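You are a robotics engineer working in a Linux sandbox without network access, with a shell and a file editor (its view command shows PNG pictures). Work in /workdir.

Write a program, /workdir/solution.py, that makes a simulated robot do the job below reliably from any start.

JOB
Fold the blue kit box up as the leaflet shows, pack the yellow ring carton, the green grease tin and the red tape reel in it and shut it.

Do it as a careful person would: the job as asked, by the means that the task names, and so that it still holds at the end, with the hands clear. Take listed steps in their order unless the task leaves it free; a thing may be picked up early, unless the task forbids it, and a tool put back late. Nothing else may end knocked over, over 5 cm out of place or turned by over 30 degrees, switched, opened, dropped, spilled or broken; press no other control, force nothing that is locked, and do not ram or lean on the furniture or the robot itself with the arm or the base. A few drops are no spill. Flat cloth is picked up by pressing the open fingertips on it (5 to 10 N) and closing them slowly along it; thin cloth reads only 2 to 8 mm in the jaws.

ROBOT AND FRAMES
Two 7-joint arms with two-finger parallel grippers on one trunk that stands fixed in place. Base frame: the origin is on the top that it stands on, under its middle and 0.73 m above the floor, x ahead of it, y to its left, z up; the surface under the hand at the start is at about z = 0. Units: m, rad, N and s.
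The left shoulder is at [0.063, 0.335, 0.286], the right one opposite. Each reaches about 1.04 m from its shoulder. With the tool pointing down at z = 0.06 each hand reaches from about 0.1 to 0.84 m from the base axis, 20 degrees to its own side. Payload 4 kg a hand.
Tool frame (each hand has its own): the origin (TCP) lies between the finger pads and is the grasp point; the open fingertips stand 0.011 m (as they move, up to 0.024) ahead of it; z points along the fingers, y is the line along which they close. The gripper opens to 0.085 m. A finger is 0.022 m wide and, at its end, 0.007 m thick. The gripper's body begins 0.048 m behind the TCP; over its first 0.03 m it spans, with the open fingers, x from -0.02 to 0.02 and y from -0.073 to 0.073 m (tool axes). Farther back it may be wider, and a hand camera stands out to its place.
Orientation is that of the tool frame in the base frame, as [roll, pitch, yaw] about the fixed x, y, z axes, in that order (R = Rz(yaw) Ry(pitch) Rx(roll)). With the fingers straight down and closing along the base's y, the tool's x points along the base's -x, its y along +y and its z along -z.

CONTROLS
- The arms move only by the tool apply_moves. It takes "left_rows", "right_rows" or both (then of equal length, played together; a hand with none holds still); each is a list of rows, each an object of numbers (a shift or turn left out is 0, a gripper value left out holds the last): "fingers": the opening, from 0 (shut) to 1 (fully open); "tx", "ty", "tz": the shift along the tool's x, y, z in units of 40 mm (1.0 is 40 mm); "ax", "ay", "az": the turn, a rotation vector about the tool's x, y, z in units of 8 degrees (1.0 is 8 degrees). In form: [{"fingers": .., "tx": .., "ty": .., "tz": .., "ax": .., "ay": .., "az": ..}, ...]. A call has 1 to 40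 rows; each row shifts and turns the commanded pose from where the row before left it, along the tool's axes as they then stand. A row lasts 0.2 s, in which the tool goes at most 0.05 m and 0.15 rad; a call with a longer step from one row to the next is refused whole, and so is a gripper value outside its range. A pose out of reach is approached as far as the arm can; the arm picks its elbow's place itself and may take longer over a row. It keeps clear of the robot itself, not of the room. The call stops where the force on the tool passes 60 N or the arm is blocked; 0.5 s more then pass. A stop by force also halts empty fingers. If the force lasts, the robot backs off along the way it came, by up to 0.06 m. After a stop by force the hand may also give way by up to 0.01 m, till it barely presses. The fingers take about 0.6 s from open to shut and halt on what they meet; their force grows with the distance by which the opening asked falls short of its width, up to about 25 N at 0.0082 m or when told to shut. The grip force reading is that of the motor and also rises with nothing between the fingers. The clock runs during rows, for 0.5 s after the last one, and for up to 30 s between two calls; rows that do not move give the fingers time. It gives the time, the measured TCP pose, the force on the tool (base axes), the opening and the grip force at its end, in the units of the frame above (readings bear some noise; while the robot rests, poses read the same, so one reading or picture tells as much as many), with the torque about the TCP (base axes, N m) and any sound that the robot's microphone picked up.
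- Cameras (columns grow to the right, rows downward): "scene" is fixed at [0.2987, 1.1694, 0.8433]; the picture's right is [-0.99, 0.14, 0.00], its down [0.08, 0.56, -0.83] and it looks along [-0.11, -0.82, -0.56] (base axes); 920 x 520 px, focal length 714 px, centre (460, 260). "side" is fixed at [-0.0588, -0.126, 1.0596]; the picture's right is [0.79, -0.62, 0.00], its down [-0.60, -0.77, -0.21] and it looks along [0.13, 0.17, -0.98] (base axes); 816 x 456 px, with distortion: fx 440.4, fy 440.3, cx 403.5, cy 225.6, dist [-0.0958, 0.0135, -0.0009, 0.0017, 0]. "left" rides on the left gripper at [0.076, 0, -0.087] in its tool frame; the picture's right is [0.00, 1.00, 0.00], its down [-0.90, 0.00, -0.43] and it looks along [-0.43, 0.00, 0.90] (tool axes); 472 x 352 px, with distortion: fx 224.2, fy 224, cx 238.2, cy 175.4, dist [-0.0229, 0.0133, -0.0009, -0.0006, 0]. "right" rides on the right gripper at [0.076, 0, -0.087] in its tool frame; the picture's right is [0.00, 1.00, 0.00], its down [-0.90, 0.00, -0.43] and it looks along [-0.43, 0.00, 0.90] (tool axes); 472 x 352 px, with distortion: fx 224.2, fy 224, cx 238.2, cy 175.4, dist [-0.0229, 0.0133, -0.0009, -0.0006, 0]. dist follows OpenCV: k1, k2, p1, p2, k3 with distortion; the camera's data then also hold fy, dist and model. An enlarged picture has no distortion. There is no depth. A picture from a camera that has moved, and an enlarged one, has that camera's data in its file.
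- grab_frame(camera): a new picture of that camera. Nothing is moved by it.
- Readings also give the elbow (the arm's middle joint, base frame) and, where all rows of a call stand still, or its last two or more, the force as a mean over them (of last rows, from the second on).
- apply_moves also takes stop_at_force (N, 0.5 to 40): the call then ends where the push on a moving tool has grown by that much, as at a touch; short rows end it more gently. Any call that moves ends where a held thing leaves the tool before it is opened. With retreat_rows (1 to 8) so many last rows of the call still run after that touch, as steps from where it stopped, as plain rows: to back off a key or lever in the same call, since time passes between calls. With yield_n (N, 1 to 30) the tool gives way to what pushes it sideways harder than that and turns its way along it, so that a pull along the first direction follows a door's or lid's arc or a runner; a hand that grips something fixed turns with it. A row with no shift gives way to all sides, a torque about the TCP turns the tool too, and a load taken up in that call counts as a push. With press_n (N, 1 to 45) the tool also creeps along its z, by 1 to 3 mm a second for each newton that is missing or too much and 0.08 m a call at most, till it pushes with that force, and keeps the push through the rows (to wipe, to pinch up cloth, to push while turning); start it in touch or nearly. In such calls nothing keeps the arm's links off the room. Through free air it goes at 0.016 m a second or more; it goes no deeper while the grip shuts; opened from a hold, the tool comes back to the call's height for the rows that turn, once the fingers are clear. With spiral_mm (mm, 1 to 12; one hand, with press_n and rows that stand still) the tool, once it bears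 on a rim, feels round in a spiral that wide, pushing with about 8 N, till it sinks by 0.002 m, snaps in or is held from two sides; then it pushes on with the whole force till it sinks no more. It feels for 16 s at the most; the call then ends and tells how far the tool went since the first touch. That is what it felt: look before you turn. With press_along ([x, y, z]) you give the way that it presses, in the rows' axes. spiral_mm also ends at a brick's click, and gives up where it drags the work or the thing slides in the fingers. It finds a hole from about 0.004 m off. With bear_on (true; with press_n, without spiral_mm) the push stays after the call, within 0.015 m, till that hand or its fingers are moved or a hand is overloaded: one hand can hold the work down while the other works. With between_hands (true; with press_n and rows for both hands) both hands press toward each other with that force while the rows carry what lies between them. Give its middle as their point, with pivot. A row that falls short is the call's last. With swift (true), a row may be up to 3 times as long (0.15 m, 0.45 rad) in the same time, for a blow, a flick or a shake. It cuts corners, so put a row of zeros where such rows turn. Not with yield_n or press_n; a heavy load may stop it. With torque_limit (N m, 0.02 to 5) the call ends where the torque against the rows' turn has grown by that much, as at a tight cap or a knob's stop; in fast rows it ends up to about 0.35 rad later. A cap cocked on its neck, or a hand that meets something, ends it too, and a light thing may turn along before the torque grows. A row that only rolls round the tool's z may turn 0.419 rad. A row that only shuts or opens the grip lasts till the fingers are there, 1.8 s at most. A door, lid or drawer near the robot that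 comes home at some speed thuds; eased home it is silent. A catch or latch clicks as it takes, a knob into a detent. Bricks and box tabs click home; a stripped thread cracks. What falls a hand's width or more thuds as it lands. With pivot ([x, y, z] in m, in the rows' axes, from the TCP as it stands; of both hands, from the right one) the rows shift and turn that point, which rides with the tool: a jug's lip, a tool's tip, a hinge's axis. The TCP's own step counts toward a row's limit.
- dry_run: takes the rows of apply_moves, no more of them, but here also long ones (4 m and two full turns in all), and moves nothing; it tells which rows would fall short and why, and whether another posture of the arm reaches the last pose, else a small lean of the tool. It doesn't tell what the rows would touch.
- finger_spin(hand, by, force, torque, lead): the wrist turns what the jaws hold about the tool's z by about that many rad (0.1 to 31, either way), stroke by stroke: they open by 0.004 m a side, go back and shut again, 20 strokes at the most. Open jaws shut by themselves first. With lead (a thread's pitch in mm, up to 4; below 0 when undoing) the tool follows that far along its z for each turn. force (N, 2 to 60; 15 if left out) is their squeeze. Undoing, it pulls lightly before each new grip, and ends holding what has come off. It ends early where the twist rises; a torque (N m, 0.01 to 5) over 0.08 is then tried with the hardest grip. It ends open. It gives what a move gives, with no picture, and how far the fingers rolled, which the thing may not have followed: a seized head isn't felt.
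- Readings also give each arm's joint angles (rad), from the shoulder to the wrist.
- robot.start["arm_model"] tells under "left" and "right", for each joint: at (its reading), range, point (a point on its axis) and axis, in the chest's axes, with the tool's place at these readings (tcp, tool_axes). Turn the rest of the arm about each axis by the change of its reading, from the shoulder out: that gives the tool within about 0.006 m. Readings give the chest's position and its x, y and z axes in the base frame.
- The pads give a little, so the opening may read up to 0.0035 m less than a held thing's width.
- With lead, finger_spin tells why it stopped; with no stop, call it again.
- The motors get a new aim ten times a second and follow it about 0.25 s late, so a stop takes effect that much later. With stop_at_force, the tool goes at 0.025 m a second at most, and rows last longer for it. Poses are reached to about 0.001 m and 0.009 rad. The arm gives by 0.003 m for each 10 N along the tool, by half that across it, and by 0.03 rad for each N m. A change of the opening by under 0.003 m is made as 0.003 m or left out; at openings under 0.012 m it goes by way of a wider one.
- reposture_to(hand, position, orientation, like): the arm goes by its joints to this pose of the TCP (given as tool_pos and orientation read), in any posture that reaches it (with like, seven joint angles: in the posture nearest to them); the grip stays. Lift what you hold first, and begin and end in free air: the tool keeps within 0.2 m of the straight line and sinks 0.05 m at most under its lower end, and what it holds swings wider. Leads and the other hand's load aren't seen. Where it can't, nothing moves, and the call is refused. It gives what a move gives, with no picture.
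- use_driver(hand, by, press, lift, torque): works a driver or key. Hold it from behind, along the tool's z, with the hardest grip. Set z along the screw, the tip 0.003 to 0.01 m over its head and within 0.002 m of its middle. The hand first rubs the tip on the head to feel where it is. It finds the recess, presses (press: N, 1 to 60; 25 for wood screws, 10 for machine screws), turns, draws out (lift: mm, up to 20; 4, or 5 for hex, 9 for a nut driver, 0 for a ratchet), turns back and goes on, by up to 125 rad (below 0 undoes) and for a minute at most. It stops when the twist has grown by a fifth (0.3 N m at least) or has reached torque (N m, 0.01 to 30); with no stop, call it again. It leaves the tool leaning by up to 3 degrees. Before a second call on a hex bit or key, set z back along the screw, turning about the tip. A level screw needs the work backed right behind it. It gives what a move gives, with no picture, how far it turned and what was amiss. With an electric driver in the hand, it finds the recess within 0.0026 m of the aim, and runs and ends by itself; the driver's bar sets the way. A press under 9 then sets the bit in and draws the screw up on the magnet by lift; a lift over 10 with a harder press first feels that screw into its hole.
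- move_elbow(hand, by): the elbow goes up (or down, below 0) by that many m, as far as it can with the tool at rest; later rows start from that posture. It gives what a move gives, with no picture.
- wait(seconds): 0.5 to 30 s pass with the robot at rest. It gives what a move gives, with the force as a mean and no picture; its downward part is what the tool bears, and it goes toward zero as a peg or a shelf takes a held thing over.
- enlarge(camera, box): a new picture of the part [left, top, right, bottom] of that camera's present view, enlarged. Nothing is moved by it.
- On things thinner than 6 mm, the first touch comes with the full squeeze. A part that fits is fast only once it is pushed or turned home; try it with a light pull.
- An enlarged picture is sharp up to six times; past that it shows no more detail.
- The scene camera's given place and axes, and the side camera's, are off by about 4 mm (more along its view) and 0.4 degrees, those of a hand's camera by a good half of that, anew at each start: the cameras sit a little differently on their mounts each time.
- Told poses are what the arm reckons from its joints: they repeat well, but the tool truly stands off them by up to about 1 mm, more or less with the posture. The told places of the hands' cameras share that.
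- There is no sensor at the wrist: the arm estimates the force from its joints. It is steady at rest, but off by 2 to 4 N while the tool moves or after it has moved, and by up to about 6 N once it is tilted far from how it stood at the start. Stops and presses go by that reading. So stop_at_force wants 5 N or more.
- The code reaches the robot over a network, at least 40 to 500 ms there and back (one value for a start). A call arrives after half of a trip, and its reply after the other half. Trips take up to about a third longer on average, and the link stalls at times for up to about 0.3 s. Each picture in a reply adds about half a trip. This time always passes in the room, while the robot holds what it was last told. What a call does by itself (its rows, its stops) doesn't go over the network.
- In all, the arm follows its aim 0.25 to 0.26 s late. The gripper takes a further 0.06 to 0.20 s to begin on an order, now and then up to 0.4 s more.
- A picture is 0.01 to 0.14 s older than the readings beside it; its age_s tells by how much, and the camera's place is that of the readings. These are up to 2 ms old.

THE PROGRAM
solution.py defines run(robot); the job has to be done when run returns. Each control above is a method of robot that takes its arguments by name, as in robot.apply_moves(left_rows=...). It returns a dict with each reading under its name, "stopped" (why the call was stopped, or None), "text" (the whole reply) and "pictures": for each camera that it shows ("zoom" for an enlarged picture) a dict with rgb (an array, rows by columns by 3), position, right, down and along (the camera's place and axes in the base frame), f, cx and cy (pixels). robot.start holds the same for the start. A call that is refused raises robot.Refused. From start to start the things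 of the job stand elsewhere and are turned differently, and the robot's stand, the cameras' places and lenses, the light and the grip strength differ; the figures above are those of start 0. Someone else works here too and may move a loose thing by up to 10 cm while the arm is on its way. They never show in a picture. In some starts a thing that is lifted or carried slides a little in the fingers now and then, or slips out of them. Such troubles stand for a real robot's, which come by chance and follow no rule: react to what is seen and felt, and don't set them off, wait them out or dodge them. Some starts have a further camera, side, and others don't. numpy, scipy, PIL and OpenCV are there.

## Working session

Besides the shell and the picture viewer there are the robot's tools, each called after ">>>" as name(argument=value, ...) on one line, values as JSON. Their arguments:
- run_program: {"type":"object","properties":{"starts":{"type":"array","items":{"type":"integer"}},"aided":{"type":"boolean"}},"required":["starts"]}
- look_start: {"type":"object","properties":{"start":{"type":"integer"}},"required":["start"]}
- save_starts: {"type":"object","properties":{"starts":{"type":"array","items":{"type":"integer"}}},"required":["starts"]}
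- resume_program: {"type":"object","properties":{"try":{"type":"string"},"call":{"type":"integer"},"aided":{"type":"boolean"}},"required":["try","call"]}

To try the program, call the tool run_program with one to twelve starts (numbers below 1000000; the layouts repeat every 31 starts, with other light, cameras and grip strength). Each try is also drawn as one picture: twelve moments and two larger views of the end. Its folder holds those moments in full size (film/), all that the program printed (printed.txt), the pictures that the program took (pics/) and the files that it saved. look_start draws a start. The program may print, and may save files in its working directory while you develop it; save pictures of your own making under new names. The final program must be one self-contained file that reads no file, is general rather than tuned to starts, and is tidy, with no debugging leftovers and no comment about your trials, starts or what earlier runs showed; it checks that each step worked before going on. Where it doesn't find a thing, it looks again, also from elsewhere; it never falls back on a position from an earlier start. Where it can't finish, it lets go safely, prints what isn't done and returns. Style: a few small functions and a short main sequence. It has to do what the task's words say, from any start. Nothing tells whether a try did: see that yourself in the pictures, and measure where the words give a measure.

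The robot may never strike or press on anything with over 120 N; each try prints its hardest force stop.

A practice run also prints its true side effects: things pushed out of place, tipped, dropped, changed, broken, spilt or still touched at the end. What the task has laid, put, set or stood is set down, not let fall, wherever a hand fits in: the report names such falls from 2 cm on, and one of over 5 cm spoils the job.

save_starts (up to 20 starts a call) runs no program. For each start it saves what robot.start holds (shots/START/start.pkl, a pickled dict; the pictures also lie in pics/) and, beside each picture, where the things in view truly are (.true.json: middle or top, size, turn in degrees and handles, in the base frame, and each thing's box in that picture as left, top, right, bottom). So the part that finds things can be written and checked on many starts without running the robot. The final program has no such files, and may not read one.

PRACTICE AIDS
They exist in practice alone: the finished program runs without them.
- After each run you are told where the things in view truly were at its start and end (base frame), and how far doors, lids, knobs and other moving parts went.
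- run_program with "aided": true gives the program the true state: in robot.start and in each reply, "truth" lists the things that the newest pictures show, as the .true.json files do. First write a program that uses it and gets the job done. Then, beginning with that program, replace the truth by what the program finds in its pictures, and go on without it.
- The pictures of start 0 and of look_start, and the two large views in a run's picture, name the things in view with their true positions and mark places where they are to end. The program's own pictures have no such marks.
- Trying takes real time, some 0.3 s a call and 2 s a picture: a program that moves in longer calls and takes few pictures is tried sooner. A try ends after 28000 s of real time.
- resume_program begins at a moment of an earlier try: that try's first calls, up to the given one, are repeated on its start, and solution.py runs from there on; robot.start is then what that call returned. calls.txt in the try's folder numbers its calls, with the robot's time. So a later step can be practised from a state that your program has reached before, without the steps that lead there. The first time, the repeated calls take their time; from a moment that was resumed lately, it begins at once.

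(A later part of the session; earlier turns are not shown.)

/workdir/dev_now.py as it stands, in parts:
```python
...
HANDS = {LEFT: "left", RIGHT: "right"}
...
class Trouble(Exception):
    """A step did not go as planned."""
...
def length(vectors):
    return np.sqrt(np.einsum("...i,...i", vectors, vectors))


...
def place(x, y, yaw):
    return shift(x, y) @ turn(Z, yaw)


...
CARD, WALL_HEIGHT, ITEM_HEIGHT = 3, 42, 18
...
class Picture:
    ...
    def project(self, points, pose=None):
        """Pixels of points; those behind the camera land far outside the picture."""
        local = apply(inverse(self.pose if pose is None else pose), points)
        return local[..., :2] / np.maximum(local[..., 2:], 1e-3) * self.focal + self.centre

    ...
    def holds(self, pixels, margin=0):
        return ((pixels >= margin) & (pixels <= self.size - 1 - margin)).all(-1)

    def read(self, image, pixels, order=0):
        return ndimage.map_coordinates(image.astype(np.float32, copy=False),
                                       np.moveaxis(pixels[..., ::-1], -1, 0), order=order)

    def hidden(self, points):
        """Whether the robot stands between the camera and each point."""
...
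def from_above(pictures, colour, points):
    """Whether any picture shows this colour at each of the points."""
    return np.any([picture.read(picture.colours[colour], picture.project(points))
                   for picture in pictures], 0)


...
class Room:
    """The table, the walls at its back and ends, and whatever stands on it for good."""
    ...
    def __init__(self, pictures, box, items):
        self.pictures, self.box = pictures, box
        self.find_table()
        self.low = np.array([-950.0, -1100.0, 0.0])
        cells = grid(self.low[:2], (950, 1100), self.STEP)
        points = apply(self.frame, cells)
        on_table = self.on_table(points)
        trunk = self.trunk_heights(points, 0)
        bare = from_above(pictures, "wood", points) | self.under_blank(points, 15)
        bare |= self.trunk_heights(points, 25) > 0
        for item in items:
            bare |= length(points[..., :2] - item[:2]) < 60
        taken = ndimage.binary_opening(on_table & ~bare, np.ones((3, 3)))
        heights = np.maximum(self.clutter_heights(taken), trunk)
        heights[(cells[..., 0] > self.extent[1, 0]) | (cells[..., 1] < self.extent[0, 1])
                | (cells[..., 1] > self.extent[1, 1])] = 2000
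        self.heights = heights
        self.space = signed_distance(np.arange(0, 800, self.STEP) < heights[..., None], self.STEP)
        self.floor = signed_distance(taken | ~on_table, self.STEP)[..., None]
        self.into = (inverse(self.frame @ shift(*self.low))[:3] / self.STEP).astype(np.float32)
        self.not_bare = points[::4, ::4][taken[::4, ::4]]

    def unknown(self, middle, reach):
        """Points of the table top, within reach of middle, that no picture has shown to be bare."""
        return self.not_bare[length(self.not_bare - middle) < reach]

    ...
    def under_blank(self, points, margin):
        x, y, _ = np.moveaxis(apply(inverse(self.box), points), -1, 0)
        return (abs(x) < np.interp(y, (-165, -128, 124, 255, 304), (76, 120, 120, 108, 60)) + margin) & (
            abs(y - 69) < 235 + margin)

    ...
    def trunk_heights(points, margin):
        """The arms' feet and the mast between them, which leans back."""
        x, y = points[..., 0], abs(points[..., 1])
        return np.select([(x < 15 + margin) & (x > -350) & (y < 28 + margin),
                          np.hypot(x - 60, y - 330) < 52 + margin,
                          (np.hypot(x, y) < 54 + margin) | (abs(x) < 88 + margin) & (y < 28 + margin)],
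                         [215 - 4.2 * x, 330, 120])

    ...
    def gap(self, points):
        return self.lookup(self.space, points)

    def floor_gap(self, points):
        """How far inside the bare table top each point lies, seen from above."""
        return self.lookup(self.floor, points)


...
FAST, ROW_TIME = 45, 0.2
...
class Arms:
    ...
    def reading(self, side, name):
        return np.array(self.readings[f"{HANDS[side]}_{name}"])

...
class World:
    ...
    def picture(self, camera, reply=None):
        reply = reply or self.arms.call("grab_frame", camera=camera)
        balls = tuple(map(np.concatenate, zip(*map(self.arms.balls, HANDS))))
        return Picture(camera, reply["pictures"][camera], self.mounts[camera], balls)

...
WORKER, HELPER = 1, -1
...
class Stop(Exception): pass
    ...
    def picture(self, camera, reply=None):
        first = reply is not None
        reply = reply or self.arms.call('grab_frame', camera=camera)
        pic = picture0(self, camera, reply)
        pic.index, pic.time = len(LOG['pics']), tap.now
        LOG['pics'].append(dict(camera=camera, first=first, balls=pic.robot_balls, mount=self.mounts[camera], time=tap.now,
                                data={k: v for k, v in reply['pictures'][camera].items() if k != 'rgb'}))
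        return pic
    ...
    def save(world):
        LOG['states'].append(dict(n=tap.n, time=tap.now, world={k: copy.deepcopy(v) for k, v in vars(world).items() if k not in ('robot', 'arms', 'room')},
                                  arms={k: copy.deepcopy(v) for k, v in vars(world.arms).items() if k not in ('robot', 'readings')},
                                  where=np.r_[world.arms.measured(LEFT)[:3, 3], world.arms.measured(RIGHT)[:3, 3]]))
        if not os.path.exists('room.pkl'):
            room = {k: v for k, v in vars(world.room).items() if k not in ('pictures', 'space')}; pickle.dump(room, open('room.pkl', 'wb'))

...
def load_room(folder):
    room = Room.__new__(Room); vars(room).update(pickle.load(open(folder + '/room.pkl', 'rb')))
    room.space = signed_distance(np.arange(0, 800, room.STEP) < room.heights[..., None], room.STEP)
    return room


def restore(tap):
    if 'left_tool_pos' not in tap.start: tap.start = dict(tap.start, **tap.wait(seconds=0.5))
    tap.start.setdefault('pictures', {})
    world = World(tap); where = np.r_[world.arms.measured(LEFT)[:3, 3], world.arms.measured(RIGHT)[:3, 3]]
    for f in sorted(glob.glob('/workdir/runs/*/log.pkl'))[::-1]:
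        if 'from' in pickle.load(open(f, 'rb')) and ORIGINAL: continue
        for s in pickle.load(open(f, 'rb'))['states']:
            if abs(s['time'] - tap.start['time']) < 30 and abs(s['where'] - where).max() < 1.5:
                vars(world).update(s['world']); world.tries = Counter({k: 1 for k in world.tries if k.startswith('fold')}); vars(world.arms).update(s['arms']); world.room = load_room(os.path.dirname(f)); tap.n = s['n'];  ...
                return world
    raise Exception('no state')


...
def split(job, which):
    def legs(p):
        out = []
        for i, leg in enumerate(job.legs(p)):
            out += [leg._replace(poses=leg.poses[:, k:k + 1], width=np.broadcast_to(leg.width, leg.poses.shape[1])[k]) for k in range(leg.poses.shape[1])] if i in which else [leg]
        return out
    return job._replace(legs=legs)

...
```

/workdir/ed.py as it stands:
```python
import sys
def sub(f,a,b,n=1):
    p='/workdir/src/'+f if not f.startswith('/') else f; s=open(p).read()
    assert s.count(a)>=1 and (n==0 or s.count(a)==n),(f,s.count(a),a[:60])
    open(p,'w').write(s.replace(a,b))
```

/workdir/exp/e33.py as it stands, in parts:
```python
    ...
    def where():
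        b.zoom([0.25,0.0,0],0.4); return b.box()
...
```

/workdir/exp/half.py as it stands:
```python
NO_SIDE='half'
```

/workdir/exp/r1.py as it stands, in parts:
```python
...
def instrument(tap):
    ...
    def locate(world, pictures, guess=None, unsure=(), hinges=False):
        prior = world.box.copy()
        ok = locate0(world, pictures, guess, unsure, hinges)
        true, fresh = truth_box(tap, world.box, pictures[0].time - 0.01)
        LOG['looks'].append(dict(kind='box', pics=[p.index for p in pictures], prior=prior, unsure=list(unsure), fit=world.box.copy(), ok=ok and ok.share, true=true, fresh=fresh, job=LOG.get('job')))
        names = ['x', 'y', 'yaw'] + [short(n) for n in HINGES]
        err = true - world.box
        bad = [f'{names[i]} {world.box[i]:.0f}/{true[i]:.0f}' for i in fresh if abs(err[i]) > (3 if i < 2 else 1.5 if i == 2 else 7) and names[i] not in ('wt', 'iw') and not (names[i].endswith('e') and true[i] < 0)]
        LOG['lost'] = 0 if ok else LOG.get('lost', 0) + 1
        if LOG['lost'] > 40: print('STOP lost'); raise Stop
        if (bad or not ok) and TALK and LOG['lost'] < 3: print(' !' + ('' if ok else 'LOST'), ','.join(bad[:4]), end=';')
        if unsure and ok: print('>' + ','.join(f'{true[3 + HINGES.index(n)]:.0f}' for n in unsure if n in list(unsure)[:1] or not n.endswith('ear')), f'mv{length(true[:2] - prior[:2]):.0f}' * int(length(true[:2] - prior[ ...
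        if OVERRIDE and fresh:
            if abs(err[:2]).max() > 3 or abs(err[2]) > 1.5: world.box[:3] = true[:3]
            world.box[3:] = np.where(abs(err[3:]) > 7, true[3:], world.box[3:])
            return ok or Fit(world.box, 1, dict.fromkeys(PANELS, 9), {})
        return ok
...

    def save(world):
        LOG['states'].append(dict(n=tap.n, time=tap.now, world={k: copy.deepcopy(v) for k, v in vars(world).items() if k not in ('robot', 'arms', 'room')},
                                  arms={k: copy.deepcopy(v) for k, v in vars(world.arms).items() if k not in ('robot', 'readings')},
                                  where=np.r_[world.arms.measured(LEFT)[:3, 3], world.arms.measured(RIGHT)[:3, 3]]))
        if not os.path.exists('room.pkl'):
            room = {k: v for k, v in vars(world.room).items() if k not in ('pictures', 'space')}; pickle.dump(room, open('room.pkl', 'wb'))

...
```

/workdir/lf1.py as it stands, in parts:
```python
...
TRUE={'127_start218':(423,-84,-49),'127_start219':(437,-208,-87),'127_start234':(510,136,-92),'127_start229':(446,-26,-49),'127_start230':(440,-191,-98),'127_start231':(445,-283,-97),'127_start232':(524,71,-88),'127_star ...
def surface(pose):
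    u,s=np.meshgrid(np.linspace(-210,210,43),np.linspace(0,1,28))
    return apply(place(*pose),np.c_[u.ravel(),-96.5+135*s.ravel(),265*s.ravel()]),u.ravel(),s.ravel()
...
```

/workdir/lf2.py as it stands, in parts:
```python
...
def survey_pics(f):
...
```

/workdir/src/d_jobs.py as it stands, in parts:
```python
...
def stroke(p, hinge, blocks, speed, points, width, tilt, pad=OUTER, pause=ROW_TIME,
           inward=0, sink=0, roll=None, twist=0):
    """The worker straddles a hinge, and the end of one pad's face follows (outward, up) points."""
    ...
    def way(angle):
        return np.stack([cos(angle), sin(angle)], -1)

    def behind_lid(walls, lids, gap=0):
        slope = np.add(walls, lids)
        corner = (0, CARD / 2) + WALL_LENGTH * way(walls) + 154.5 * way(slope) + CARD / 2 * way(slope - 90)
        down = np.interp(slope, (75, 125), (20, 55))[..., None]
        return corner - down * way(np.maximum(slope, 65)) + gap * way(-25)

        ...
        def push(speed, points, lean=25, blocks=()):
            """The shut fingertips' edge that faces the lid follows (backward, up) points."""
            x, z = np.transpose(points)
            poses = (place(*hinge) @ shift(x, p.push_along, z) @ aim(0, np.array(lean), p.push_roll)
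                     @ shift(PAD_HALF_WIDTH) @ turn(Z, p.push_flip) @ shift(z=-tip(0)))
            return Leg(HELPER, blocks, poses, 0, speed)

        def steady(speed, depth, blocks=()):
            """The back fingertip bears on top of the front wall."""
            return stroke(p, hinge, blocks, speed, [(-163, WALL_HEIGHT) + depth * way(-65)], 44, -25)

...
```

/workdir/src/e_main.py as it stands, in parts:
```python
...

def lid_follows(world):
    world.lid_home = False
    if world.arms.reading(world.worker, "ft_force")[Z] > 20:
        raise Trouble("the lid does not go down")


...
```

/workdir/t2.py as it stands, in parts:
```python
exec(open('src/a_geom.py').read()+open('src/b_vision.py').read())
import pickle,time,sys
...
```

```bash
cd /workdir && python - <<'EOF'
import sys; sys.path.insert(0,'/workdir')
from ed import sub
sub('b_vision.py','''        bare = from_above(pictures, "wood", points) | self.under_blank(points, 15)
        bare |= self.trunk_heights(points, 25) > 0
''','''        bare = self.seen_bare(points) | self.under_blank(points, 15) | (self.trunk_heights(points, 25) > 0)
''')
sub('b_vision.py','''    def unknown(self, middle, reach):''','''    def seen_bare(self, points):
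        """Where the pictures show wood. The fixed cameras are far off, so their borders are drawn in."""
        close = [picture for picture in self.pictures if picture.camera in HANDS.values()]
        return (ndimage.binary_erosion(from_above(self.pictures, "wood", points), np.ones((5, 5)))
                | from_above(close, "wood", points))

    def unknown(self, middle, reach):''')
EOF
./mk2 exp/r1.py exp/x0.py exp/x6.py && cp solution.py dev_now.py && cat > lf3.py <<'EOF'
exec(open('lf2.py').read().split("if __name__")[0])
tiles=[]
for f,pose in TRUE.items():
    pics,w=survey_pics(f); old=load_room('runs/'+f); s=f
    row=[]
    for name,ps in (('all',pics),('noside',[p for p in pics if p.camera!='side'])):
        room=Room(ps,place(*w['box'][:3]),w['items'].values()); P,u,t=surface(pose); g=room.gap(P)
        s+=f' | {name} max {g.max():.0f} med {np.median(g):.0f} foot {room.floor_gap(P[t==0]).max():.0f}/{room.floor_gap(P[t==0]).min():.0f} free {(room.floor>0).sum()}/{(old.floor>0).sum()}'
        row.append(room)
    print(s)
    tiles.append(np.vstack([np.where(r.floor[...,0]>0,255,np.where(r.heights>1000,0,128))[85:160] for r in [old]+row]).astype(np.uint8))
Image.fromarray(np.vstack([np.hstack(tiles[:5]),np.hstack(tiles[5:])])).resize((1540,630),Image.NEAREST).save('m.png')
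EOF
python lf3.py; sed -n 195,312p src/d_jobs.py
```

```text
127_start218 | all max 5 med 5 foot 9/-5 free 9965/11355 | noside max 15 med 5 foot 15/-5 free 9813/11355
127_start219 | all max 5 med -5 foot 9/-5 free 8793/9112 | noside max 5 med -5 foot 9/-5 free 8486/9112
127_start234 | all max 15 med 5 foot 15/5 free 8933/9453 | noside max 15 med 5 foot 15/5 free 8280/9453
127_start229 | all max 5 med -5 foot 9/-5 free 9855/11227 | noside max 5 med -5 foot 9/-5 free 9407/11227
127_start230 | all max 5 med -5 foot 5/-5 free 10216/11130 | noside max 5 med -5 foot 5/-5 free 8824/11130
127_start231 | all max 5 med -5 foot 9/-5 free 7442/7718 | noside max 5 med -5 foot 9/-5 free 6590/7718
127_start232 | all max 5 med -5 foot 9/-5 free 9425/9912 | noside max 5 med -5 foot 9/-5 free 9160/9912
127_start233 | all max 5 med -5 foot 9/-5 free 9469/11278 | noside max 5 med 5 foot 5/-5 free 7430/11278
127_start235 | all max 5 med -5 foot 9/-5 free 9600/10698 | noside max 5 med -5 foot 15/-5 free 8728/10698
127_start236 | all max 5 med -5 foot 9/-5 free 8676/9033 | noside max 5 med -5 foot 5/-5 free 8088/9033
                outside(20, [(-22, 60), (0, 72), (30, 70), (56, 64)], width=(30, 40, 55, 60), pause=0),
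                outside(25, [(56, 92)])]
        tip_in = [inside(FAST, [(58, 92), (58, 56)], width=0),
                  inside(10, [(32, 58), (11, 61), (-5, 60), (-15, 54), (-21, 46), (-22, 41.5)], width=0,
                         tilt=(4, 4, 0, -5, -10, -12)),
                  partial(note_give, choice=p),
                  inside(6, [(-22, 41.5)] * 5 + [(-24, 41.5), (-28, 41)], width=(0, 0, 8, 16, 26, 34, 38),
                         tilt=[-12] * 6 + [0], sink=p.sink)]
        a = np.linspace(np.clip(wall - 15, 10, 45), 90, 7)
        arc = np.c_[WALL_LENGTH * cos(a) - 1, np.maximum(WALL_LENGTH * sin(a) - 9, 0)]
        straddle = [outside(FAST, [(arc[0, 0] + 16, 92)]), outside(25, [arc[0] + (16, 10)]),
                    outside(8, [arc[0] + (16, 0), *arc]), outside(6, [(-1, 37)] * 4, width=(60, 50, 40, 30), tilt=17)]
        legs = straddle if top + inner > 82 else tip_in if wall + top + inner > 60 else curl + tip_in
        legs += [inside(4, [(x, z)], width=width, tilt=tilt, sink=share * p.sink) for x, z, width, tilt, share in (
            (-30, 39, 35, 8, 1), (-30, 36, 33, 8, 1), (-29, 29, 31, 4, 0.7), (-25, 24, 26, 2, 0.4),
            (-27, 15, 28, 0, 0), (-26, 8, 27, 0, 0), (-20, 9, 21, 0, 0), (-15, 12, 16, 0, 0))]
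        legs += [inside(4, [(-8, z)] * 2, width=9, tilt=tilt)._replace(width=0)
                 for z, tilt in ((12, 0), (9, 8), (7, -8), (6, 4), (6, -8), (6, 4), (6, -8), (9, 0))]
        inside = partial(inside, tilt=0)
        return legs + [inside(6, [(-15, 15)] * 2, width=22), inside(30, [(-15, 62)], width=22),
                       inside(8, [(-6, 62), (-6, WALL_HEIGHT + NEAR - CARD)], width=0),
                       partial(bear_down, role=WORKER, force=30), inside(20, [(-6, HOVER + 15)], width=0)]

    return held_down("fold the front wall", ((-55, 55), (-10, 70)), 30, standing(world.angles),
                     swing_points(world, "front wall", (8, 25, 50)), {**stroke_ranges(10, 15), **PEEL_RANGES}, work,
                     partial(in_line, hinge=hinge), dict.fromkeys(ROLLED, 90))


def lift_job(world):
    """Swing the lid up by its flap, so that it stays off the table for a finger to get behind it."""
    hinge = PANELS["back wall"].hinge
    blocks = standing(world.angles, but=carried_by(["back wall"]))

    def work(p):
        def swing(speed, a, tilt, width, out=0, back=0):
            a, radius = np.array(a), LID_LENGTH + WALL_LENGTH
            poses = (place(*hinge) @ shift(radius * cos(a) + out, p.along, CARD / 2 + radius * sin(a))
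                     @ aim(90 * p.camera, -np.array(tilt), p.roll) @ shift(z=-32 - np.array(back)))
            return Leg(WORKER, blocks, poses, width, speed)

        low = world.angles["back wall"] + 0.8 * world.angles["lid"]
        up = np.linspace(low, 85, 18)[1:]
        return [swing(FAST, low, 0, 50, 10, HOVER - 10), swing(FAST, low, 0, 50, 10, 20), swing(8, low, 0, 50, 10),
                swing(8, [low] * 4, 0, np.array([35, 20, 3, 0]), np.array([7, 4, 0, 0])), swing(8, low, 0, 0),
                swing(25, up, (up - low) * 21 / (85 - low), 0), swing(35, (75, 60, 45, 30), 21, 0),
                swing(8, (30, 30), 21, 50), swing(FAST, 30, 21, 50, back=60)._replace(pause=1.5)]

    return held_down("fold the back wall", ((-50, 50), (-50, 30)), 22,
                     swept(world, {"back wall": 45}, {"back wall": 85, "lid flap": 30}),
                     swing_points(world, "back wall", (3, 15, 30, 50, 70, 85)), stroke_ranges(35, 15), work,
                     lambda p: 0.3 * in_line(p, hinge) + (p.roll / 10) ** 2, {"back wall": 25, "lid": 3})


def close_job(world):
    """The helper tips the lid over from behind and then backs the box, and the worker shuts it.

    The worker's hand forms a hook: one finger keeps the lid down while the other tucks the flap in."""
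    hinge, now = PANELS["back wall"].hinge, standing(world.angles)
    wall, lid = world.angles["back wall"], world.angles["lid"]

    def way(angle):
        return np.stack([cos(angle), sin(angle)], -1)

    def behind_lid(walls, lids, gap=0):
        slope = np.add(walls, lids)
        corner = (0, CARD / 2) + WALL_LENGTH * way(walls) + 154.5 * way(slope) + CARD / 2 * way(slope - 90)
        down = np.interp(slope, (75, 125), (20, 55))[..., None]
        return corner - down * way(np.maximum(slope, 65)) + gap * way(-25)

    def legs(p):
        def push(speed, points, lean=25, blocks=()):
            """The shut fingertips' edge that faces the lid follows (backward, up) points."""
            x, z = np.transpose(points)
            poses = (place(*hinge) @ shift(x, p.push_along, z) @ aim(0, np.array(lean), p.push_roll)
                     @ shift(PAD_HALF_WIDTH) @ turn(Z, p.push_flip) @ shift(z=-tip(0)))
            return Leg(HELPER, blocks, poses, 0, speed)

        def steady(speed, depth, blocks=()):
            """The back fingertip bears on top of the front wall."""
            return stroke(p, hinge, blocks, speed, [(-163, WALL_HEIGHT) + depth * way(-65)], 44, -25)

        def hook(speed, *places, blocks=()):
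            """A place is the lid's slope, how far in from its edge the hook is, and how far above it."""
            points = [(3, 40.3) + (inward - LID_LENGTH) * way(-slope) + (gap - 18) * way(90 - slope)
                      for slope, inward, gap in places]
            return stroke(p, hinge, blocks, speed, points, 44, np.array(places)[:, 0] - 26.3, INNER)

        start, walls, bent = behind_lid(wall, lid, gap=35), np.linspace(wall, 90, 13), max(lid, 10)
        lids = np.interp(np.arange(13), (0, 5), (lid, bent))
        back_up = [push(FAST, [(15, 100), (15, 25)], 15), push(6, [(3, 25)], 15)]
        if wall + lid < 138:
            tip_over = [
                steady(FAST, -50, now), push(FAST, [start + (0, 70)], blocks=now),
                partial(still_there, frame=p.frame), steady(FAST, -8), steady(4, 4),
                push(FAST, [start]), push(8, [behind_lid(wall, lid, gap=-2)]),
                push(20, behind_lid(walls[:6], lids[:6], gap=-2)), push(20, behind_lid(walls[6:], lids[6:])),
                push(20, behind_lid(90, np.linspace(bent, max(bent, 46), 9))), steady(5, -5), steady(FAST, -65),
                push(15, behind_lid(90, np.linspace(max(bent, 49), 62, 4))),
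                hook(FAST, (28, -82, 15), (28, -32, 25)), hook(6, (28, -29, 6), (24, -29, 0)),
                push(FAST, [behind_lid(90, 62) + 20 * way(50)]), *back_up]
        else:
            tip_over = [hook(FAST, (36, -29, 50), blocks=now), push(FAST, [(20, 100)], 15, now),
                        partial(still_there, frame=p.frame), *back_up, hook(10, (34, -29, 0), (24, -29, 0))]
        return [*tip_over, hook(5, (20, -26, 0), (19, -10, 0), (18, 9, 0)), lid_follows,
                hook(5, (13, 9, 0), (8.8, 8, 0)), lid_follows, hook(5, (8.8, -25, 0)),
                *[leg for slope in (6, 3.5, 1.5, -0.3) for leg in (hook(6, (slope, -25, 0)), lid_follows)],
                hook(6, (0, -27, 30)), push(FAST, [(20, 25), (30, 110)], 15), hook(FAST, (10, -27, 80)), lid_stays]

    return Job("shut the lid",
               {**stroke_ranges(35, 12), "push_along": (-35, 35), "push_roll": (-20, 20), "push_flip": [0, 180]}, legs,
               lambda p: (p.along / 20) ** 2 + (p.roll / 6) ** 2 + (p.push_along / 20) ** 2 + (p.push_roll / 9) ** 2,
               card=swing_points(world, "back wall", (wall, 60, 90)))


# ---------------------------------------------------------------- moving the box and the items

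SLOTS = {"ring carton": (0, 39), "grease tin": (-32, -22), "tape reel": (32, -22)}
```

View /workdir/m.png

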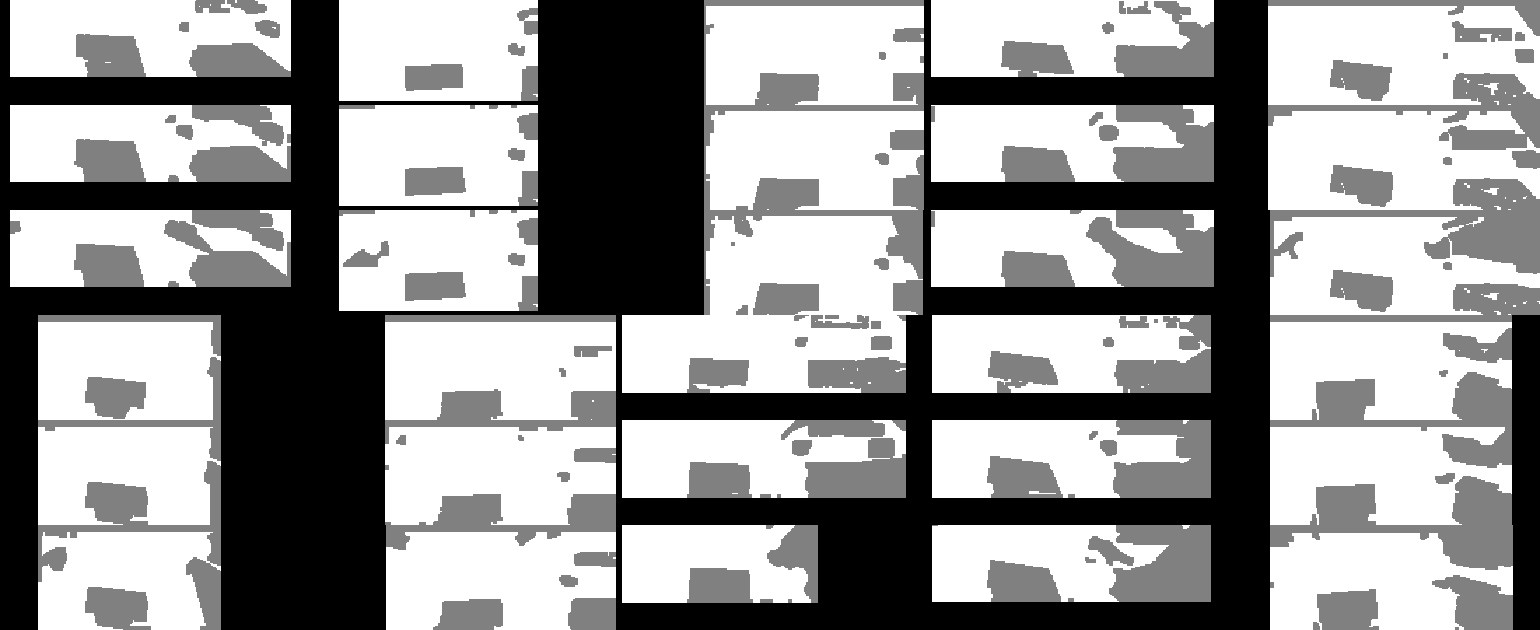

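```bash
cd /workdir && python - <<'EOF'
import sys; sys.path.insert(0,'/workdir')
from ed import sub
sub('b_vision.py','''        """Where the pictures show wood. The fixed cameras are far off, so their borders are drawn in."""
        close = [picture for picture in self.pictures if picture.camera in HANDS.values()]
        return (ndimage.binary_erosion(from_above(self.pictures, "wood", points), np.ones((5, 5)))
                | from_above(close, "wood", points))
''','''        """Where the pictures show wood. At its borders the hand cameras, being nearer, have the last word."""
        close = [picture for picture in self.pictures if picture.camera in HANDS.values()]
        wood = from_above(self.pictures, "wood", points)
        doubtful = wood & ~ndimage.binary_erosion(wood, np.ones((5, 5))) & ~from_above(close, "wood", points)
        spots = points[doubtful]
        wood[doubtful] = ~np.any([picture.holds(picture.project(spots), 5) & ~picture.hidden(spots)
                                  & (length(spots - picture.eye) < 650) for picture in close], 0)
        return wood
''')
EOF
./mk2 exp/r1.py exp/x0.py exp/x6.py && cp solution.py dev_now.py && python lf3.py; ./mk2 exp/r1.py exp/x0.py exp/x6.py exp/z2.py
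```

```text
127_start218 | all max 5 med 5 foot 9/-5 free 11164/11355 | noside max 15 med 5 foot 15/-5 free 10998/11355
127_start219 | all max 5 med -5 foot 9/-5 free 9018/9112 | noside max 5 med -5 foot 9/-5 free 8684/9112
127_start234 | all max 15 med 5 foot 15/5 free 9364/9453 | noside max 15 med 5 foot 15/5 free 8746/9453
127_start229 | all max 5 med -5 foot 9/-5 free 11088/11227 | noside max 5 med -5 foot 9/-5 free 10541/11227
127_start230 | all max 5 med -5 foot 5/-5 free 11079/11130 | noside max 5 med -5 foot 5/-5 free 9327/11130
127_start231 | all max 5 med -5 foot 9/-5 free 7597/7718 | noside max 5 med -5 foot 9/-5 free 7017/7718
127_start232 | all max 5 med -5 foot 9/-5 free 9860/9912 | noside max 5 med -5 foot 9/-5 free 9430/9912
127_start233 | all max 5 med -5 foot 9/-5 free 10995/11278 | noside max 5 med 5 foot 5/-5 free 7493/11278
127_start235 | all max 5 med -5 foot 9/-5 free 10436/10698 | noside max 5 med -5 foot 15/-5 free 9691/10698
127_start236 | all max 5 med -5 foot 9/-5 free 8970/9033 | noside max 5 med -5 foot 5/-5 free 8198/9033
```

View /workdir/m.png

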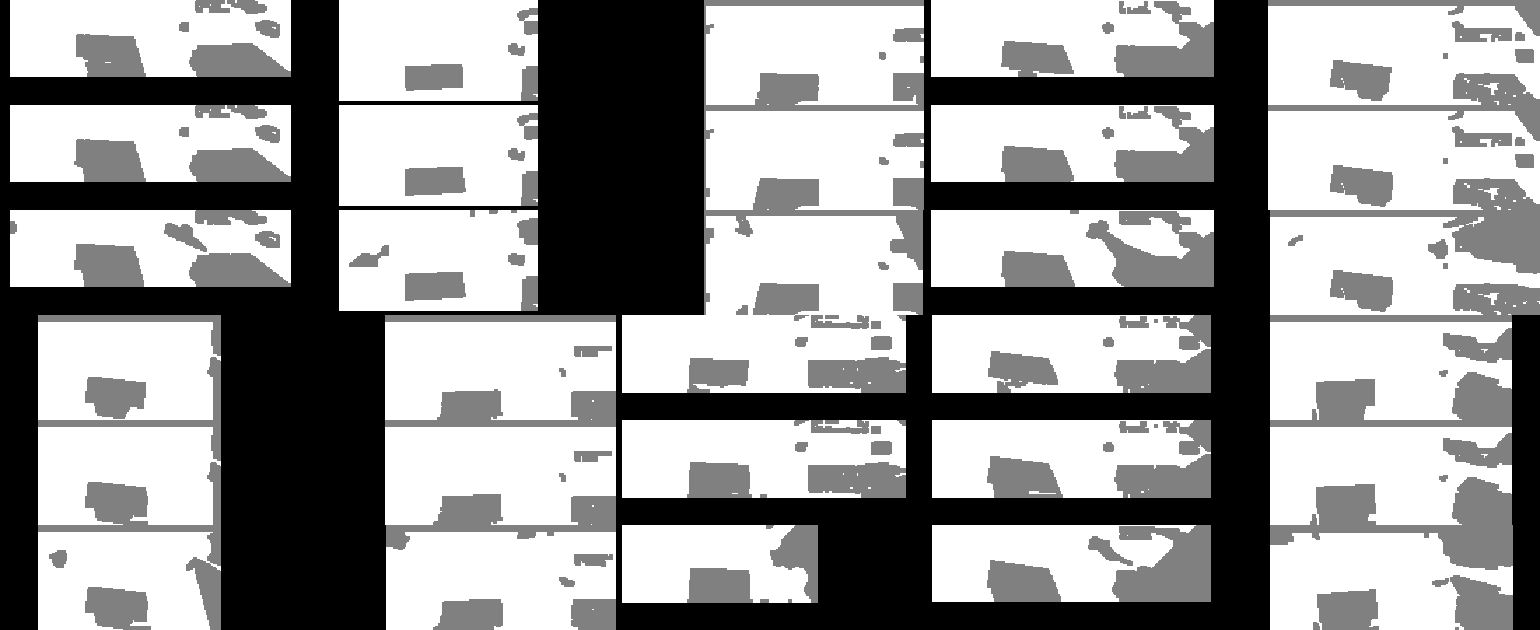

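>>> resume_program(try="125_start196", call=355, aided=true)

```text
start 196: the program ran to its end; ended at 851 s after 49 calls; force stops 0; side effects: none; picture: runs/128_start196/film.png
truly, at the start (base frame, m): blue kit box middle [0.138, 0.168, 0.002], turned 6.0 degrees; yellow ring carton middle [0.131, -0.155, 0.009], turned 42.0 degrees; blue kit box inside top [0.137, 0.17, 0.003], turned 6.0 degrees; green grease tin middle [0.247, 0.491, 0.009], turned -49.0 degrees; red tape reel middle [0.133, 0.536, 0.009], turned -20.0 degrees; blue kit box right front ear middle [0.249, 0.077, 0.002], turned to 0.0 degrees (shut 90.0, open 0.0); blue kit box right side middle [0.238, 0.179, 0.002], turned to 0.0 degrees (shut 90.0, open 0.0); blue kit box wall top middle [0.151, 0.044, 0.002], turned to 0.0 degrees (shut 90.0, open 0.0); blue kit box inner wall middle [0.154, 0.022, 0.002], turned to 0.0 degrees (shut 90.0, open 0.0); blue kit box front wall middle [0.149, 0.067, 0.002], turned to -0.0 degrees (shut 90.0, open 0.0); blue kit box right lid wing middle [0.207, 0.377, 0.002], turned to 0.0 degrees (shut 90.0, open 0.0); blue kit box right back ear middle [0.227, 0.279, 0.002], turned to 0.0 degrees (shut 90.0, open 0.0); blue kit box lid flap middle [0.105, 0.455, 0.002], turned to 0.0 degrees (shut 90.0, open 0.0); blue kit box left front ear middle [0.049, 0.055, 0.002], turned to 0.0 degrees (shut 90.0, open 0.0); blue kit box back wall middle [0.126, 0.268, 0.002], turned to -0.0 degrees (shut 90.0, open 0.0); blue kit box lid middle [0.116, 0.364, 0.002], turned to 0.0 degrees (shut 90.0, open 0.0)
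truly, at the end (base frame, m): blue kit box middle [-0.088, -0.185, 0.002], turned -83.0 degrees; yellow ring carton middle [-0.045, -0.181, 0.012], turned -81.0 degrees; blue kit box inside top [-0.086, -0.185, 0.003], turned -83.0 degrees; green grease tin middle [-0.106, -0.149, 0.012], turned 174.0 degrees; red tape reel middle [-0.102, -0.222, 0.012], turned -155.0 degrees; blue kit box lid flap middle [0.142, -0.158, 0.136], turned to 48.7 degrees (shut 90.0, open 0.0); blue kit box lid middle [0.083, -0.165, 0.073], turned to 5.1 degrees (shut 90.0, open 0.0); blue kit box right lid wing middle [0.085, -0.241, 0.086], turned to 92.5 degrees (shut 90.0, open 0.0); blue kit box left lid wing middle [0.067, -0.091, 0.085], turned to 97.9 degrees (shut 90.0, open 0.0); blue kit box back wall middle [0.009, -0.174, 0.013], turned to 34.6 degrees (shut 90.0, open 0.0); blue kit box right back ear middle [-0.002, -0.234, 0.021], turned to 86.9 degrees (shut 90.0, open 0.0); blue kit box left back ear middle [-0.018, -0.117, 0.021], turned to 90.2 degrees (shut 90.0, open 0.0); blue kit box right side middle [-0.079, -0.266, 0.021], turned to 90.5 degrees (shut 90.0, open 0.0); blue kit box wall top middle [-0.166, -0.194, 0.04], turned to 93.5 degrees (shut 90.0, open 0.0); blue kit box left side middle [-0.098, -0.104, 0.021], turned to 89.8 degrees (shut 90.0, open 0.0); blue kit box inner wall middle [-0.162, -0.194, 0.021], turned to 85.4 degrees (shut 90.0, open 0.0)
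truly, parts that move: blue kit box right front ear turns from 90 (shut) to 0 (open) degrees: 0 at the start, -52.7 to 92.6 on the way, 89.5 at the end; blue kit box right side turns from 90 (shut) to 0 (open) degrees: 0 at the start, 0 to 154.2 on the way, 90.5 at the end; blue kit box wall top turns from 90 (shut) to 0 (open) degrees: 0 at the start, 0 to 93.9 on the way, 93.5 at the end; blue kit box inner wall turns from 90 (shut) to 0 (open) degrees: 0 at the start, 0 to 98.6 on the way, 85.4 at the end; blue kit box front wall turns from 90 (shut) to 0 (open) degrees: -0 at the start, -0 to 90.8 on the way, 89.3 at the end; blue kit box right lid wing turns from 90 (shut) to 0 (open) degrees: 0 at the start, 0 to 167.4 on the way, 92.5 at the end; blue kit box right back ear turns from 90 (shut) to 0 (open) degrees: 0 at the start, -52.7 to 87.9 on the way, 86.9 at the end; blue kit box lid flap turns from 90 (shut) to 0 (open) degrees: 0 at the start, 0 to 94.5 on the way, 48.7 at the end
[355] shut R0/0 ! x 33/30;
  3  F[0 1 2]e[1 0 1]o44el34 F[1 1 1]e[0 0 0]o0el36
  4  F[ 2 -2  5]e[1 0 2]o45el32 F[1 1 1]e[0 0 0]o0el36
  5  F[ 2 -1  5]e[1 0 2]o45el32 F[-1  1 -1]e[ 0  0 -1]o0el39
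  6  F[ 1 -2  5]e[1 0 2]o45el32 F[ 0  2 -2]e[0 1 0]o0el44
  7  F[ 1 -2  5]e[ 1 -1  2]o45el32 F[-3  2  0]e[1 1 0]o0el44
  8  F[ 1 -2  5]e[1 0 2]o45el32 F[ 1  1 -1]e[0 1 0]o0el47
  9  F[0 0 1]e[1 0 1]o45el33 F[-1  4  1]e[1 1 0]o0el52
  10  F[ 1  0 -1]e[0 0 1]o45el35 F[0 3 1]e[1 1 0]o0el52
  11  F[ 1  2 -1]e[0 0 1]o44el39 F[-1  2  0]e[1 1 0]o0el52
  12  F[ 1  2 -1]e[0 0 0]o44el39 F[-2  2  0]e[0 1 1]o0el54
  13  F[ 1 -1  2]e[0 0 0]o44el15 F[-1  2  1]e[1 2 1]o0el56
  14  F[0 1 0]e[1 0 0]o44el28 F[-2  1  1]e[1 1 0]o0el55
  15  F[0 1 0]e[1 0 0]o44el28 F[-1  2  1]e[1 1 0]o0el52
  16  F[0 1 0]e[1 0 0]o44el28 F[0 2 1]e[0 1 0]o0el37
  17  F[0 1 0]e[1 0 0]o44el28 F[0 2 2]e[ 0  1 -1]o0el36
  18  F[1 0 1]e[1 0 1]o44el30 F[0 2 2]e[ 0  1 -1]o0el36
  20  F[1 1 1]e[1 0 1]o44el25 F[0 2 2]e[ 0  1 -1]o0el36
  22  F[0 1 0]e[1 0 1]o44el32 F[0 2 2]e[ 0  1 -1]o0el36
  23  F[1 0 0]e[0 0 1]o44el32 F[0 2 2]e[ 0  1 -1]o0el36
  25  F[0 0 1]e[0 0 1]o44el30 F[0 2 2]e[ 0  1 -1]o0el36
  27  F[0 0 1]e[0 0 1]o44el29 F[0 2 2]e[ 0  1 -1]o0el36
  29  F[1 0 1]e[0 0 1]o44el28 F[0 2 2]e[ 0  1 -1]o0el36
  31  F[0 1 0]e[0 0 1]o44el31 F[0 2 2]e[ 0  1 -1]o0el36
  32  F[0 1 0]e[0 0 0]o44el31 F[-1  1  0]e[0 1 0]o0el30
  33  F[1 1 0]e[ 0 -1  1]o44el20 F[-1  1  0]e[0 1 0]o0el30 !LOST x 33/-88,y -169/-185,yaw -69/-83,bw 87/43; !LOST x 33/-88,y -169/-185,yaw -69/-83,bw 87/43; end 848s cpu 19
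```

```bash
cd /workdir && python - <<'EOF'
import sys; sys.path.insert(0,'/workdir')
from ed import sub
sub('d_jobs.py','''            return stroke(p, hinge, blocks, speed, [(-163, WALL_HEIGHT) + depth * way(-65)], 44, -25)
''','''            return stroke(p, hinge, blocks, speed, [(-160, WALL_HEIGHT) + depth * way(-65)], 44, -25)
''')
sub('d_jobs.py','''                partial(still_there, frame=p.frame), steady(FAST, -8), steady(4, 4),
                push(FAST, [start]), push(8, [behind_lid(wall, lid, gap=-2)]),
                push(20, behind_lid(walls[:6], lids[:6], gap=-2)), push(20, behind_lid(walls[6:], lids[6:])),
                push(20, behind_lid(90, np.linspace(bent, max(bent, 46), 9))), steady(5, -5), steady(FAST, -65),
''','''                partial(still_there, frame=p.frame), steady(FAST, -6.5), partial(bear_down, role=WORKER, force=12),
                push(FAST, [start]), push(8, [behind_lid(wall, lid, gap=-2)]),
                push(20, behind_lid(walls[:6], lids[:6], gap=-2)), push(20, behind_lid(walls[6:], lids[6:])),
                push(20, behind_lid(90, np.linspace(bent, max(bent, 46), 9))), box_is_held,
                steady(5, -5), steady(FAST, -65),
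''')
sub('e_main.py','''def lid_follows(world):''','''def box_is_held(world):
    if (world.arms.reading(world.worker, "ft_force") - world.idle_force)[Z] < 3:
        raise Trouble("the box has slid from under the finger")


def lid_follows(world):''')
EOF
./mk2 exp/r1.py exp/x0.py exp/x6.py exp/z2.py; sed -n 1,60p src/d_jobs.py
```

```text
# ---------------------------------------------------------------- folding

OUTER, INNER = 1, -1
LID_LENGTH, WALL_LENGTH = 153.1, 39


def swept(world, *states):
    """Blocks for the box as it is, and as it will be with its hinges in each of these states."""
    blocks = standing(world.angles)
    for state in states:
        blocks += standing({**world.angles, **state}, set(PANELS) - set(carried_by(state)))
    return blocks


def swing_points(world, name, angles):
    """Points through which a panel and all on it pass, off the table, at these angles of its hinge."""
    points = np.vstack([box_points({**world.angles, name: angle}, 40, carried_by([name])) for angle in angles])
    return points[points[:, 2] > 5]


def pointing(p, name):
    """A hand's direction by its yaw, its lean toward its camera and its sway across that."""
    return turn(Z, getattr(p, name + "_yaw")) @ aim(0, getattr(p, name + "_lean"), getattr(p, name + "_sway"))


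def pointing_ranges(name, lean, sway):
    return {name + "_yaw": (-200, 200), name + "_lean": (-lean, lean), name + "_sway": (-sway, sway)}


def shut_fingers(x, y, z, direction):
    """The pose with the shut fingertips over x and y, and their lowest corner at z."""
    rise = PAD_HALF_WIDTH * abs(direction[..., 2, 0]) + PAD_THICKNESS * abs(direction[..., 2, 1])
    return shift(x, y, z + rise) @ direction @ shift(z=-tip(0))


def stroke(p, hinge, blocks, speed, points, width, tilt, pad=OUTER, pause=ROW_TIME,
           inward=0, sink=0, roll=None, twist=0):
    """The worker straddles a hinge, and the end of one pad's face follows (outward, up) points."""
    x, z, width, tilt = np.broadcast_arrays(*np.transpose(points), width, tilt)
    roll = p.roll if roll is None else roll
    poses = (place(*hinge) @ shift(x - inward + PAD_HALF_WIDTH * abs(sin(twist)), p.along,
                                   z - sink + PAD_HALF_WIDTH * abs(sin(roll)))
             @ turn(Z, twist) @ aim(90 * p.camera, tilt, roll) @ shift(0, -pad * p.camera * width / 2, -tip(width)))
    return Leg(WORKER, blocks, poses, width, speed, pause)


def stroke_ranges(along, roll):
    return {"camera": [-1, 1], "along": (-along, along), "roll": (-roll, roll)}


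PEEL_RANGES = {"rock": [-1, 1], "squeeze": [6], "sink": [1.8]}


def peel(p, hinge, blocks, size, radius, width):
    """Get a pad under the edge of a flat panel, and bend the panel up a little.

    One corner of the pad lifts the edge by friction while the pad rocks onto its other corner,
    which is then turned in below the edge. catch_edge feels how much squeeze and sink that takes."""
```

>>> resume_program(try="125_start196", call=355, aided=true)

```text
start 196: the program ran to its end; ended at 836 s after 44 calls; force stops 0; side effects: none; picture: runs/129_start196/film.png
truly, at the start (base frame, m): blue kit box middle [0.138, 0.168, 0.002], turned 6.0 degrees; yellow ring carton middle [0.131, -0.155, 0.009], turned 42.0 degrees; blue kit box inside top [0.137, 0.17, 0.003], turned 6.0 degrees; green grease tin middle [0.247, 0.491, 0.009], turned -49.0 degrees; red tape reel middle [0.133, 0.536, 0.009], turned -20.0 degrees; blue kit box right front ear middle [0.249, 0.077, 0.002], turned to 0.0 degrees (shut 90.0, open 0.0); blue kit box right side middle [0.238, 0.179, 0.002], turned to 0.0 degrees (shut 90.0, open 0.0); blue kit box wall top middle [0.151, 0.044, 0.002], turned to 0.0 degrees (shut 90.0, open 0.0); blue kit box inner wall middle [0.154, 0.022, 0.002], turned to 0.0 degrees (shut 90.0, open 0.0); blue kit box front wall middle [0.149, 0.067, 0.002], turned to -0.0 degrees (shut 90.0, open 0.0); blue kit box right lid wing middle [0.207, 0.377, 0.002], turned to 0.0 degrees (shut 90.0, open 0.0); blue kit box right back ear middle [0.227, 0.279, 0.002], turned to 0.0 degrees (shut 90.0, open 0.0); blue kit box lid flap middle [0.105, 0.455, 0.002], turned to 0.0 degrees (shut 90.0, open 0.0); blue kit box left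 front ear middle [0.049, 0.055, 0.002], turned to 0.0 degrees (shut 90.0, open 0.0); blue kit box back wall middle [0.126, 0.268, 0.002], turned to -0.0 degrees (shut 90.0, open 0.0); blue kit box lid middle [0.116, 0.364, 0.002], turned to 0.0 degrees (shut 90.0, open 0.0)
truly, at the end (base frame, m): blue kit box middle [0.032, -0.168, 0.002], turned -70.0 degrees; yellow ring carton middle [0.071, -0.154, 0.012], turned -69.0 degrees; blue kit box inside top [0.034, -0.167, 0.003], turned -70.0 degrees; green grease tin middle [0.003, -0.137, 0.012], turned -174.0 degrees; red tape reel middle [0.02, -0.207, 0.012], turned -143.0 degrees; blue kit box right back ear middle [0.126, -0.196, 0.021], turned to 89.3 degrees (shut 90.0, open 0.0); blue kit box back wall middle [0.11, -0.14, 0.021], turned to 86.7 degrees (shut 90.0, open 0.0); blue kit box left back ear middle [0.086, -0.085, 0.021], turned to 89.2 degrees (shut 90.0, open 0.0); blue kit box lid middle [0.039, -0.166, 0.041], turned to 93.1 degrees (shut 90.0, open 0.0); blue kit box right lid wing middle [0.063, -0.238, 0.026], turned to 92.5 degrees (shut 90.0, open 0.0); blue kit box left lid wing middle [0.011, -0.096, 0.026], turned to 96.9 degrees (shut 90.0, open 0.0); blue kit box right side middle [0.06, -0.244, 0.021], turned to 90.5 degrees (shut 90.0, open 0.0); blue kit box left side middle [0.004, -0.091, 0.021], turned to 89.8 degrees (shut 90.0, open 0.0); blue kit box lid flap middle [-0.034, -0.192, 0.026], turned to 86.0 degrees (shut 90.0, open 0.0); blue kit box wall top middle [-0.041, -0.195, 0.04], turned to 93.8 degrees (shut 90.0, open 0.0); blue kit box inner wall middle [-0.038, -0.194, 0.021], turned to 85.2 degrees (shut 90.0, open 0.0)
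truly, parts that move: blue kit box right front ear turns from 90 (shut) to 0 (open) degrees: 0 at the start, 0 to 89.5 on the way, 89.5 at the end; blue kit box right side turns from 90 (shut) to 0 (open) degrees: 0 at the start, 0 to 90.6 on the way, 90.5 at the end; blue kit box wall top turns from 90 (shut) to 0 (open) degrees: 0 at the start, 0 to 93.8 on the way, 93.8 at the end; blue kit box inner wall turns from 90 (shut) to 0 (open) degrees: 0 at the start, 0 to 85.2 on the way, 85.2 at the end; blue kit box front wall turns from 90 (shut) to 0 (open) degrees: -0 at the start, -0 to 89.8 on the way, 89.2 at the end; blue kit box right lid wing turns from 90 (shut) to 0 (open) degrees: 0 at the start, 0 to 92.5 on the way, 92.5 at the end; blue kit box right back ear turns from 90 (shut) to 0 (open) degrees: 0 at the start, 0 to 90.1 on the way, 89.3 at the end; blue kit box lid flap turns from 90 (shut) to 0 (open) degrees: 0 at the start, 0 to 97.6 on the way, 86 at the end
[355] shut R0/0
  3  F[0 0 1]e[ 0 -1  0]o44el8 F[-1  3  0]e[1 1 0]o0el38
  push 1 F[0 0 2]e[-0.2 -0.   0.3] F[ 1 -1 10]e[-0.1 -0.5  3.6] F[ 1  0 13]e[-0.1 -0.5  4.8]
  5  F[ 0 -1 14]e[0 0 5]o46el4 F[ 0  1 -2]e[0 0 0]o0el39
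  6  F[ 0  0 14]e[0 0 5]o46el4 F[-2  1  0]e[1 0 0]o0el40
  7  F[ 0  0 14]e[0 0 5]o46el4 F[-1  1  0]e[1 1 0]o0el40
  8  F[ 0 -1 14]e[0 0 5]o46el4 F[-2  1  0]e[ 0  0 -1]o0el43
  9  F[ 0  0 14]e[0 0 5]o46el4 F[-1  3  2]e[0 1 0]o0el49
  11  F[1 0 0]e[0 0 0]o44el8 F[-1  3  2]e[0 1 0]o0el49
  12  F[0 1 1]e[0 0 0]o44el16 F[-1  3  2]e[0 1 0]o0el49
  13  F[0 1 1]e[0 0 0]o44el16 F[-1  2  2]e[0 1 1]o0el51
  14  F[ 1 -1  1]e[ 0 -1  0]o44el4 F[-1  2  1]e[0 1 1]o0el51
  15  F[2 1 2]e[ 0 -1  0]o45el11 F[-1  1  1]e[0 1 0]o0el51
  16  F[2 1 2]e[0 0 0]o45el12 F[-1  2  0]e[0 1 0]o0el49
  17  F[2 1 2]e[0 0 0]o45el12 F[0 1 0]e[0 0 0]o0el35
  18  F[2 1 2]e[0 0 0]o45el12 F[0 1 0]e[1 1 0]o0el35
  19  F[ 0 -3  4]e[-1 -1  0]o45el10 F[0 5 1]e[1 3 0]o0el34
  21  F[ 0 -4  3]e[-1 -2  0]o45el2 F[0 5 1]e[1 3 0]o0el34
  23  F[1 1 1]e[0 0 0]o44el7 F[-1  1  0]e[0 1 0]o0el34
  24  F[0 1 2]e[0 0 0]o44el5 F[-1  1  0]e[0 1 0]o0el34
  26  F[1 1 1]e[0 0 0]o44el1 F[-1  1  0]e[0 1 0]o0el34
  28  F[1 1 3]e[0 0 0]o44el2 F[-1  1  0]e[0 1 0]o0el34
  30  F[1 1 3]e[0 1 0]o44el4 F[-1  1  0]e[0 1 0]o0el34
  32  F[1 1 0]e[0 0 0]o44el3 F[-1  1  0]e[0 1 0]o0el34
  33  F[1 1 0]e[0 0 0]o44el2 F[-2  3  1]e[0 0 0]o0el32
  34  F[1 1 0]e[0 0 0]o44el6 F[-2  3  1]e[0 1 0]o0el32 end 835s cpu 10
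```

```bash
cd /workdir && for d in runs/12[67]_start*; do ls $d/pics | grep -c "000_side.png" | tr '\n' ' '; done; echo; python - <<'EOF'
s=open('exp/r1.py').read()
if 'held0' not in s:
    s=s.replace("    def save(world):","""    held0 = box_is_held
    def held(world):
        print(f" h{(world.arms.reading(world.worker, 'ft_force') - world.idle_force)[Z]:.0f}", end=''); held0(world)
    G['box_is_held'] = held

    def save(world):""")
    s=s.replace("and names[i] not in ('wt', 'iw')","and names[i] not in ('wt', 'iw') and not (names[i] == 'lf' and true[i] > 84)")
    open('exp/r1.py','w').write(s)
EOF
./mk2 exp/r1.py exp/half.py
```

```text
1 1 1 1 1 1 1 1 1 1 1 1 1 1 1 1 1 1 1 1 1 1 
```

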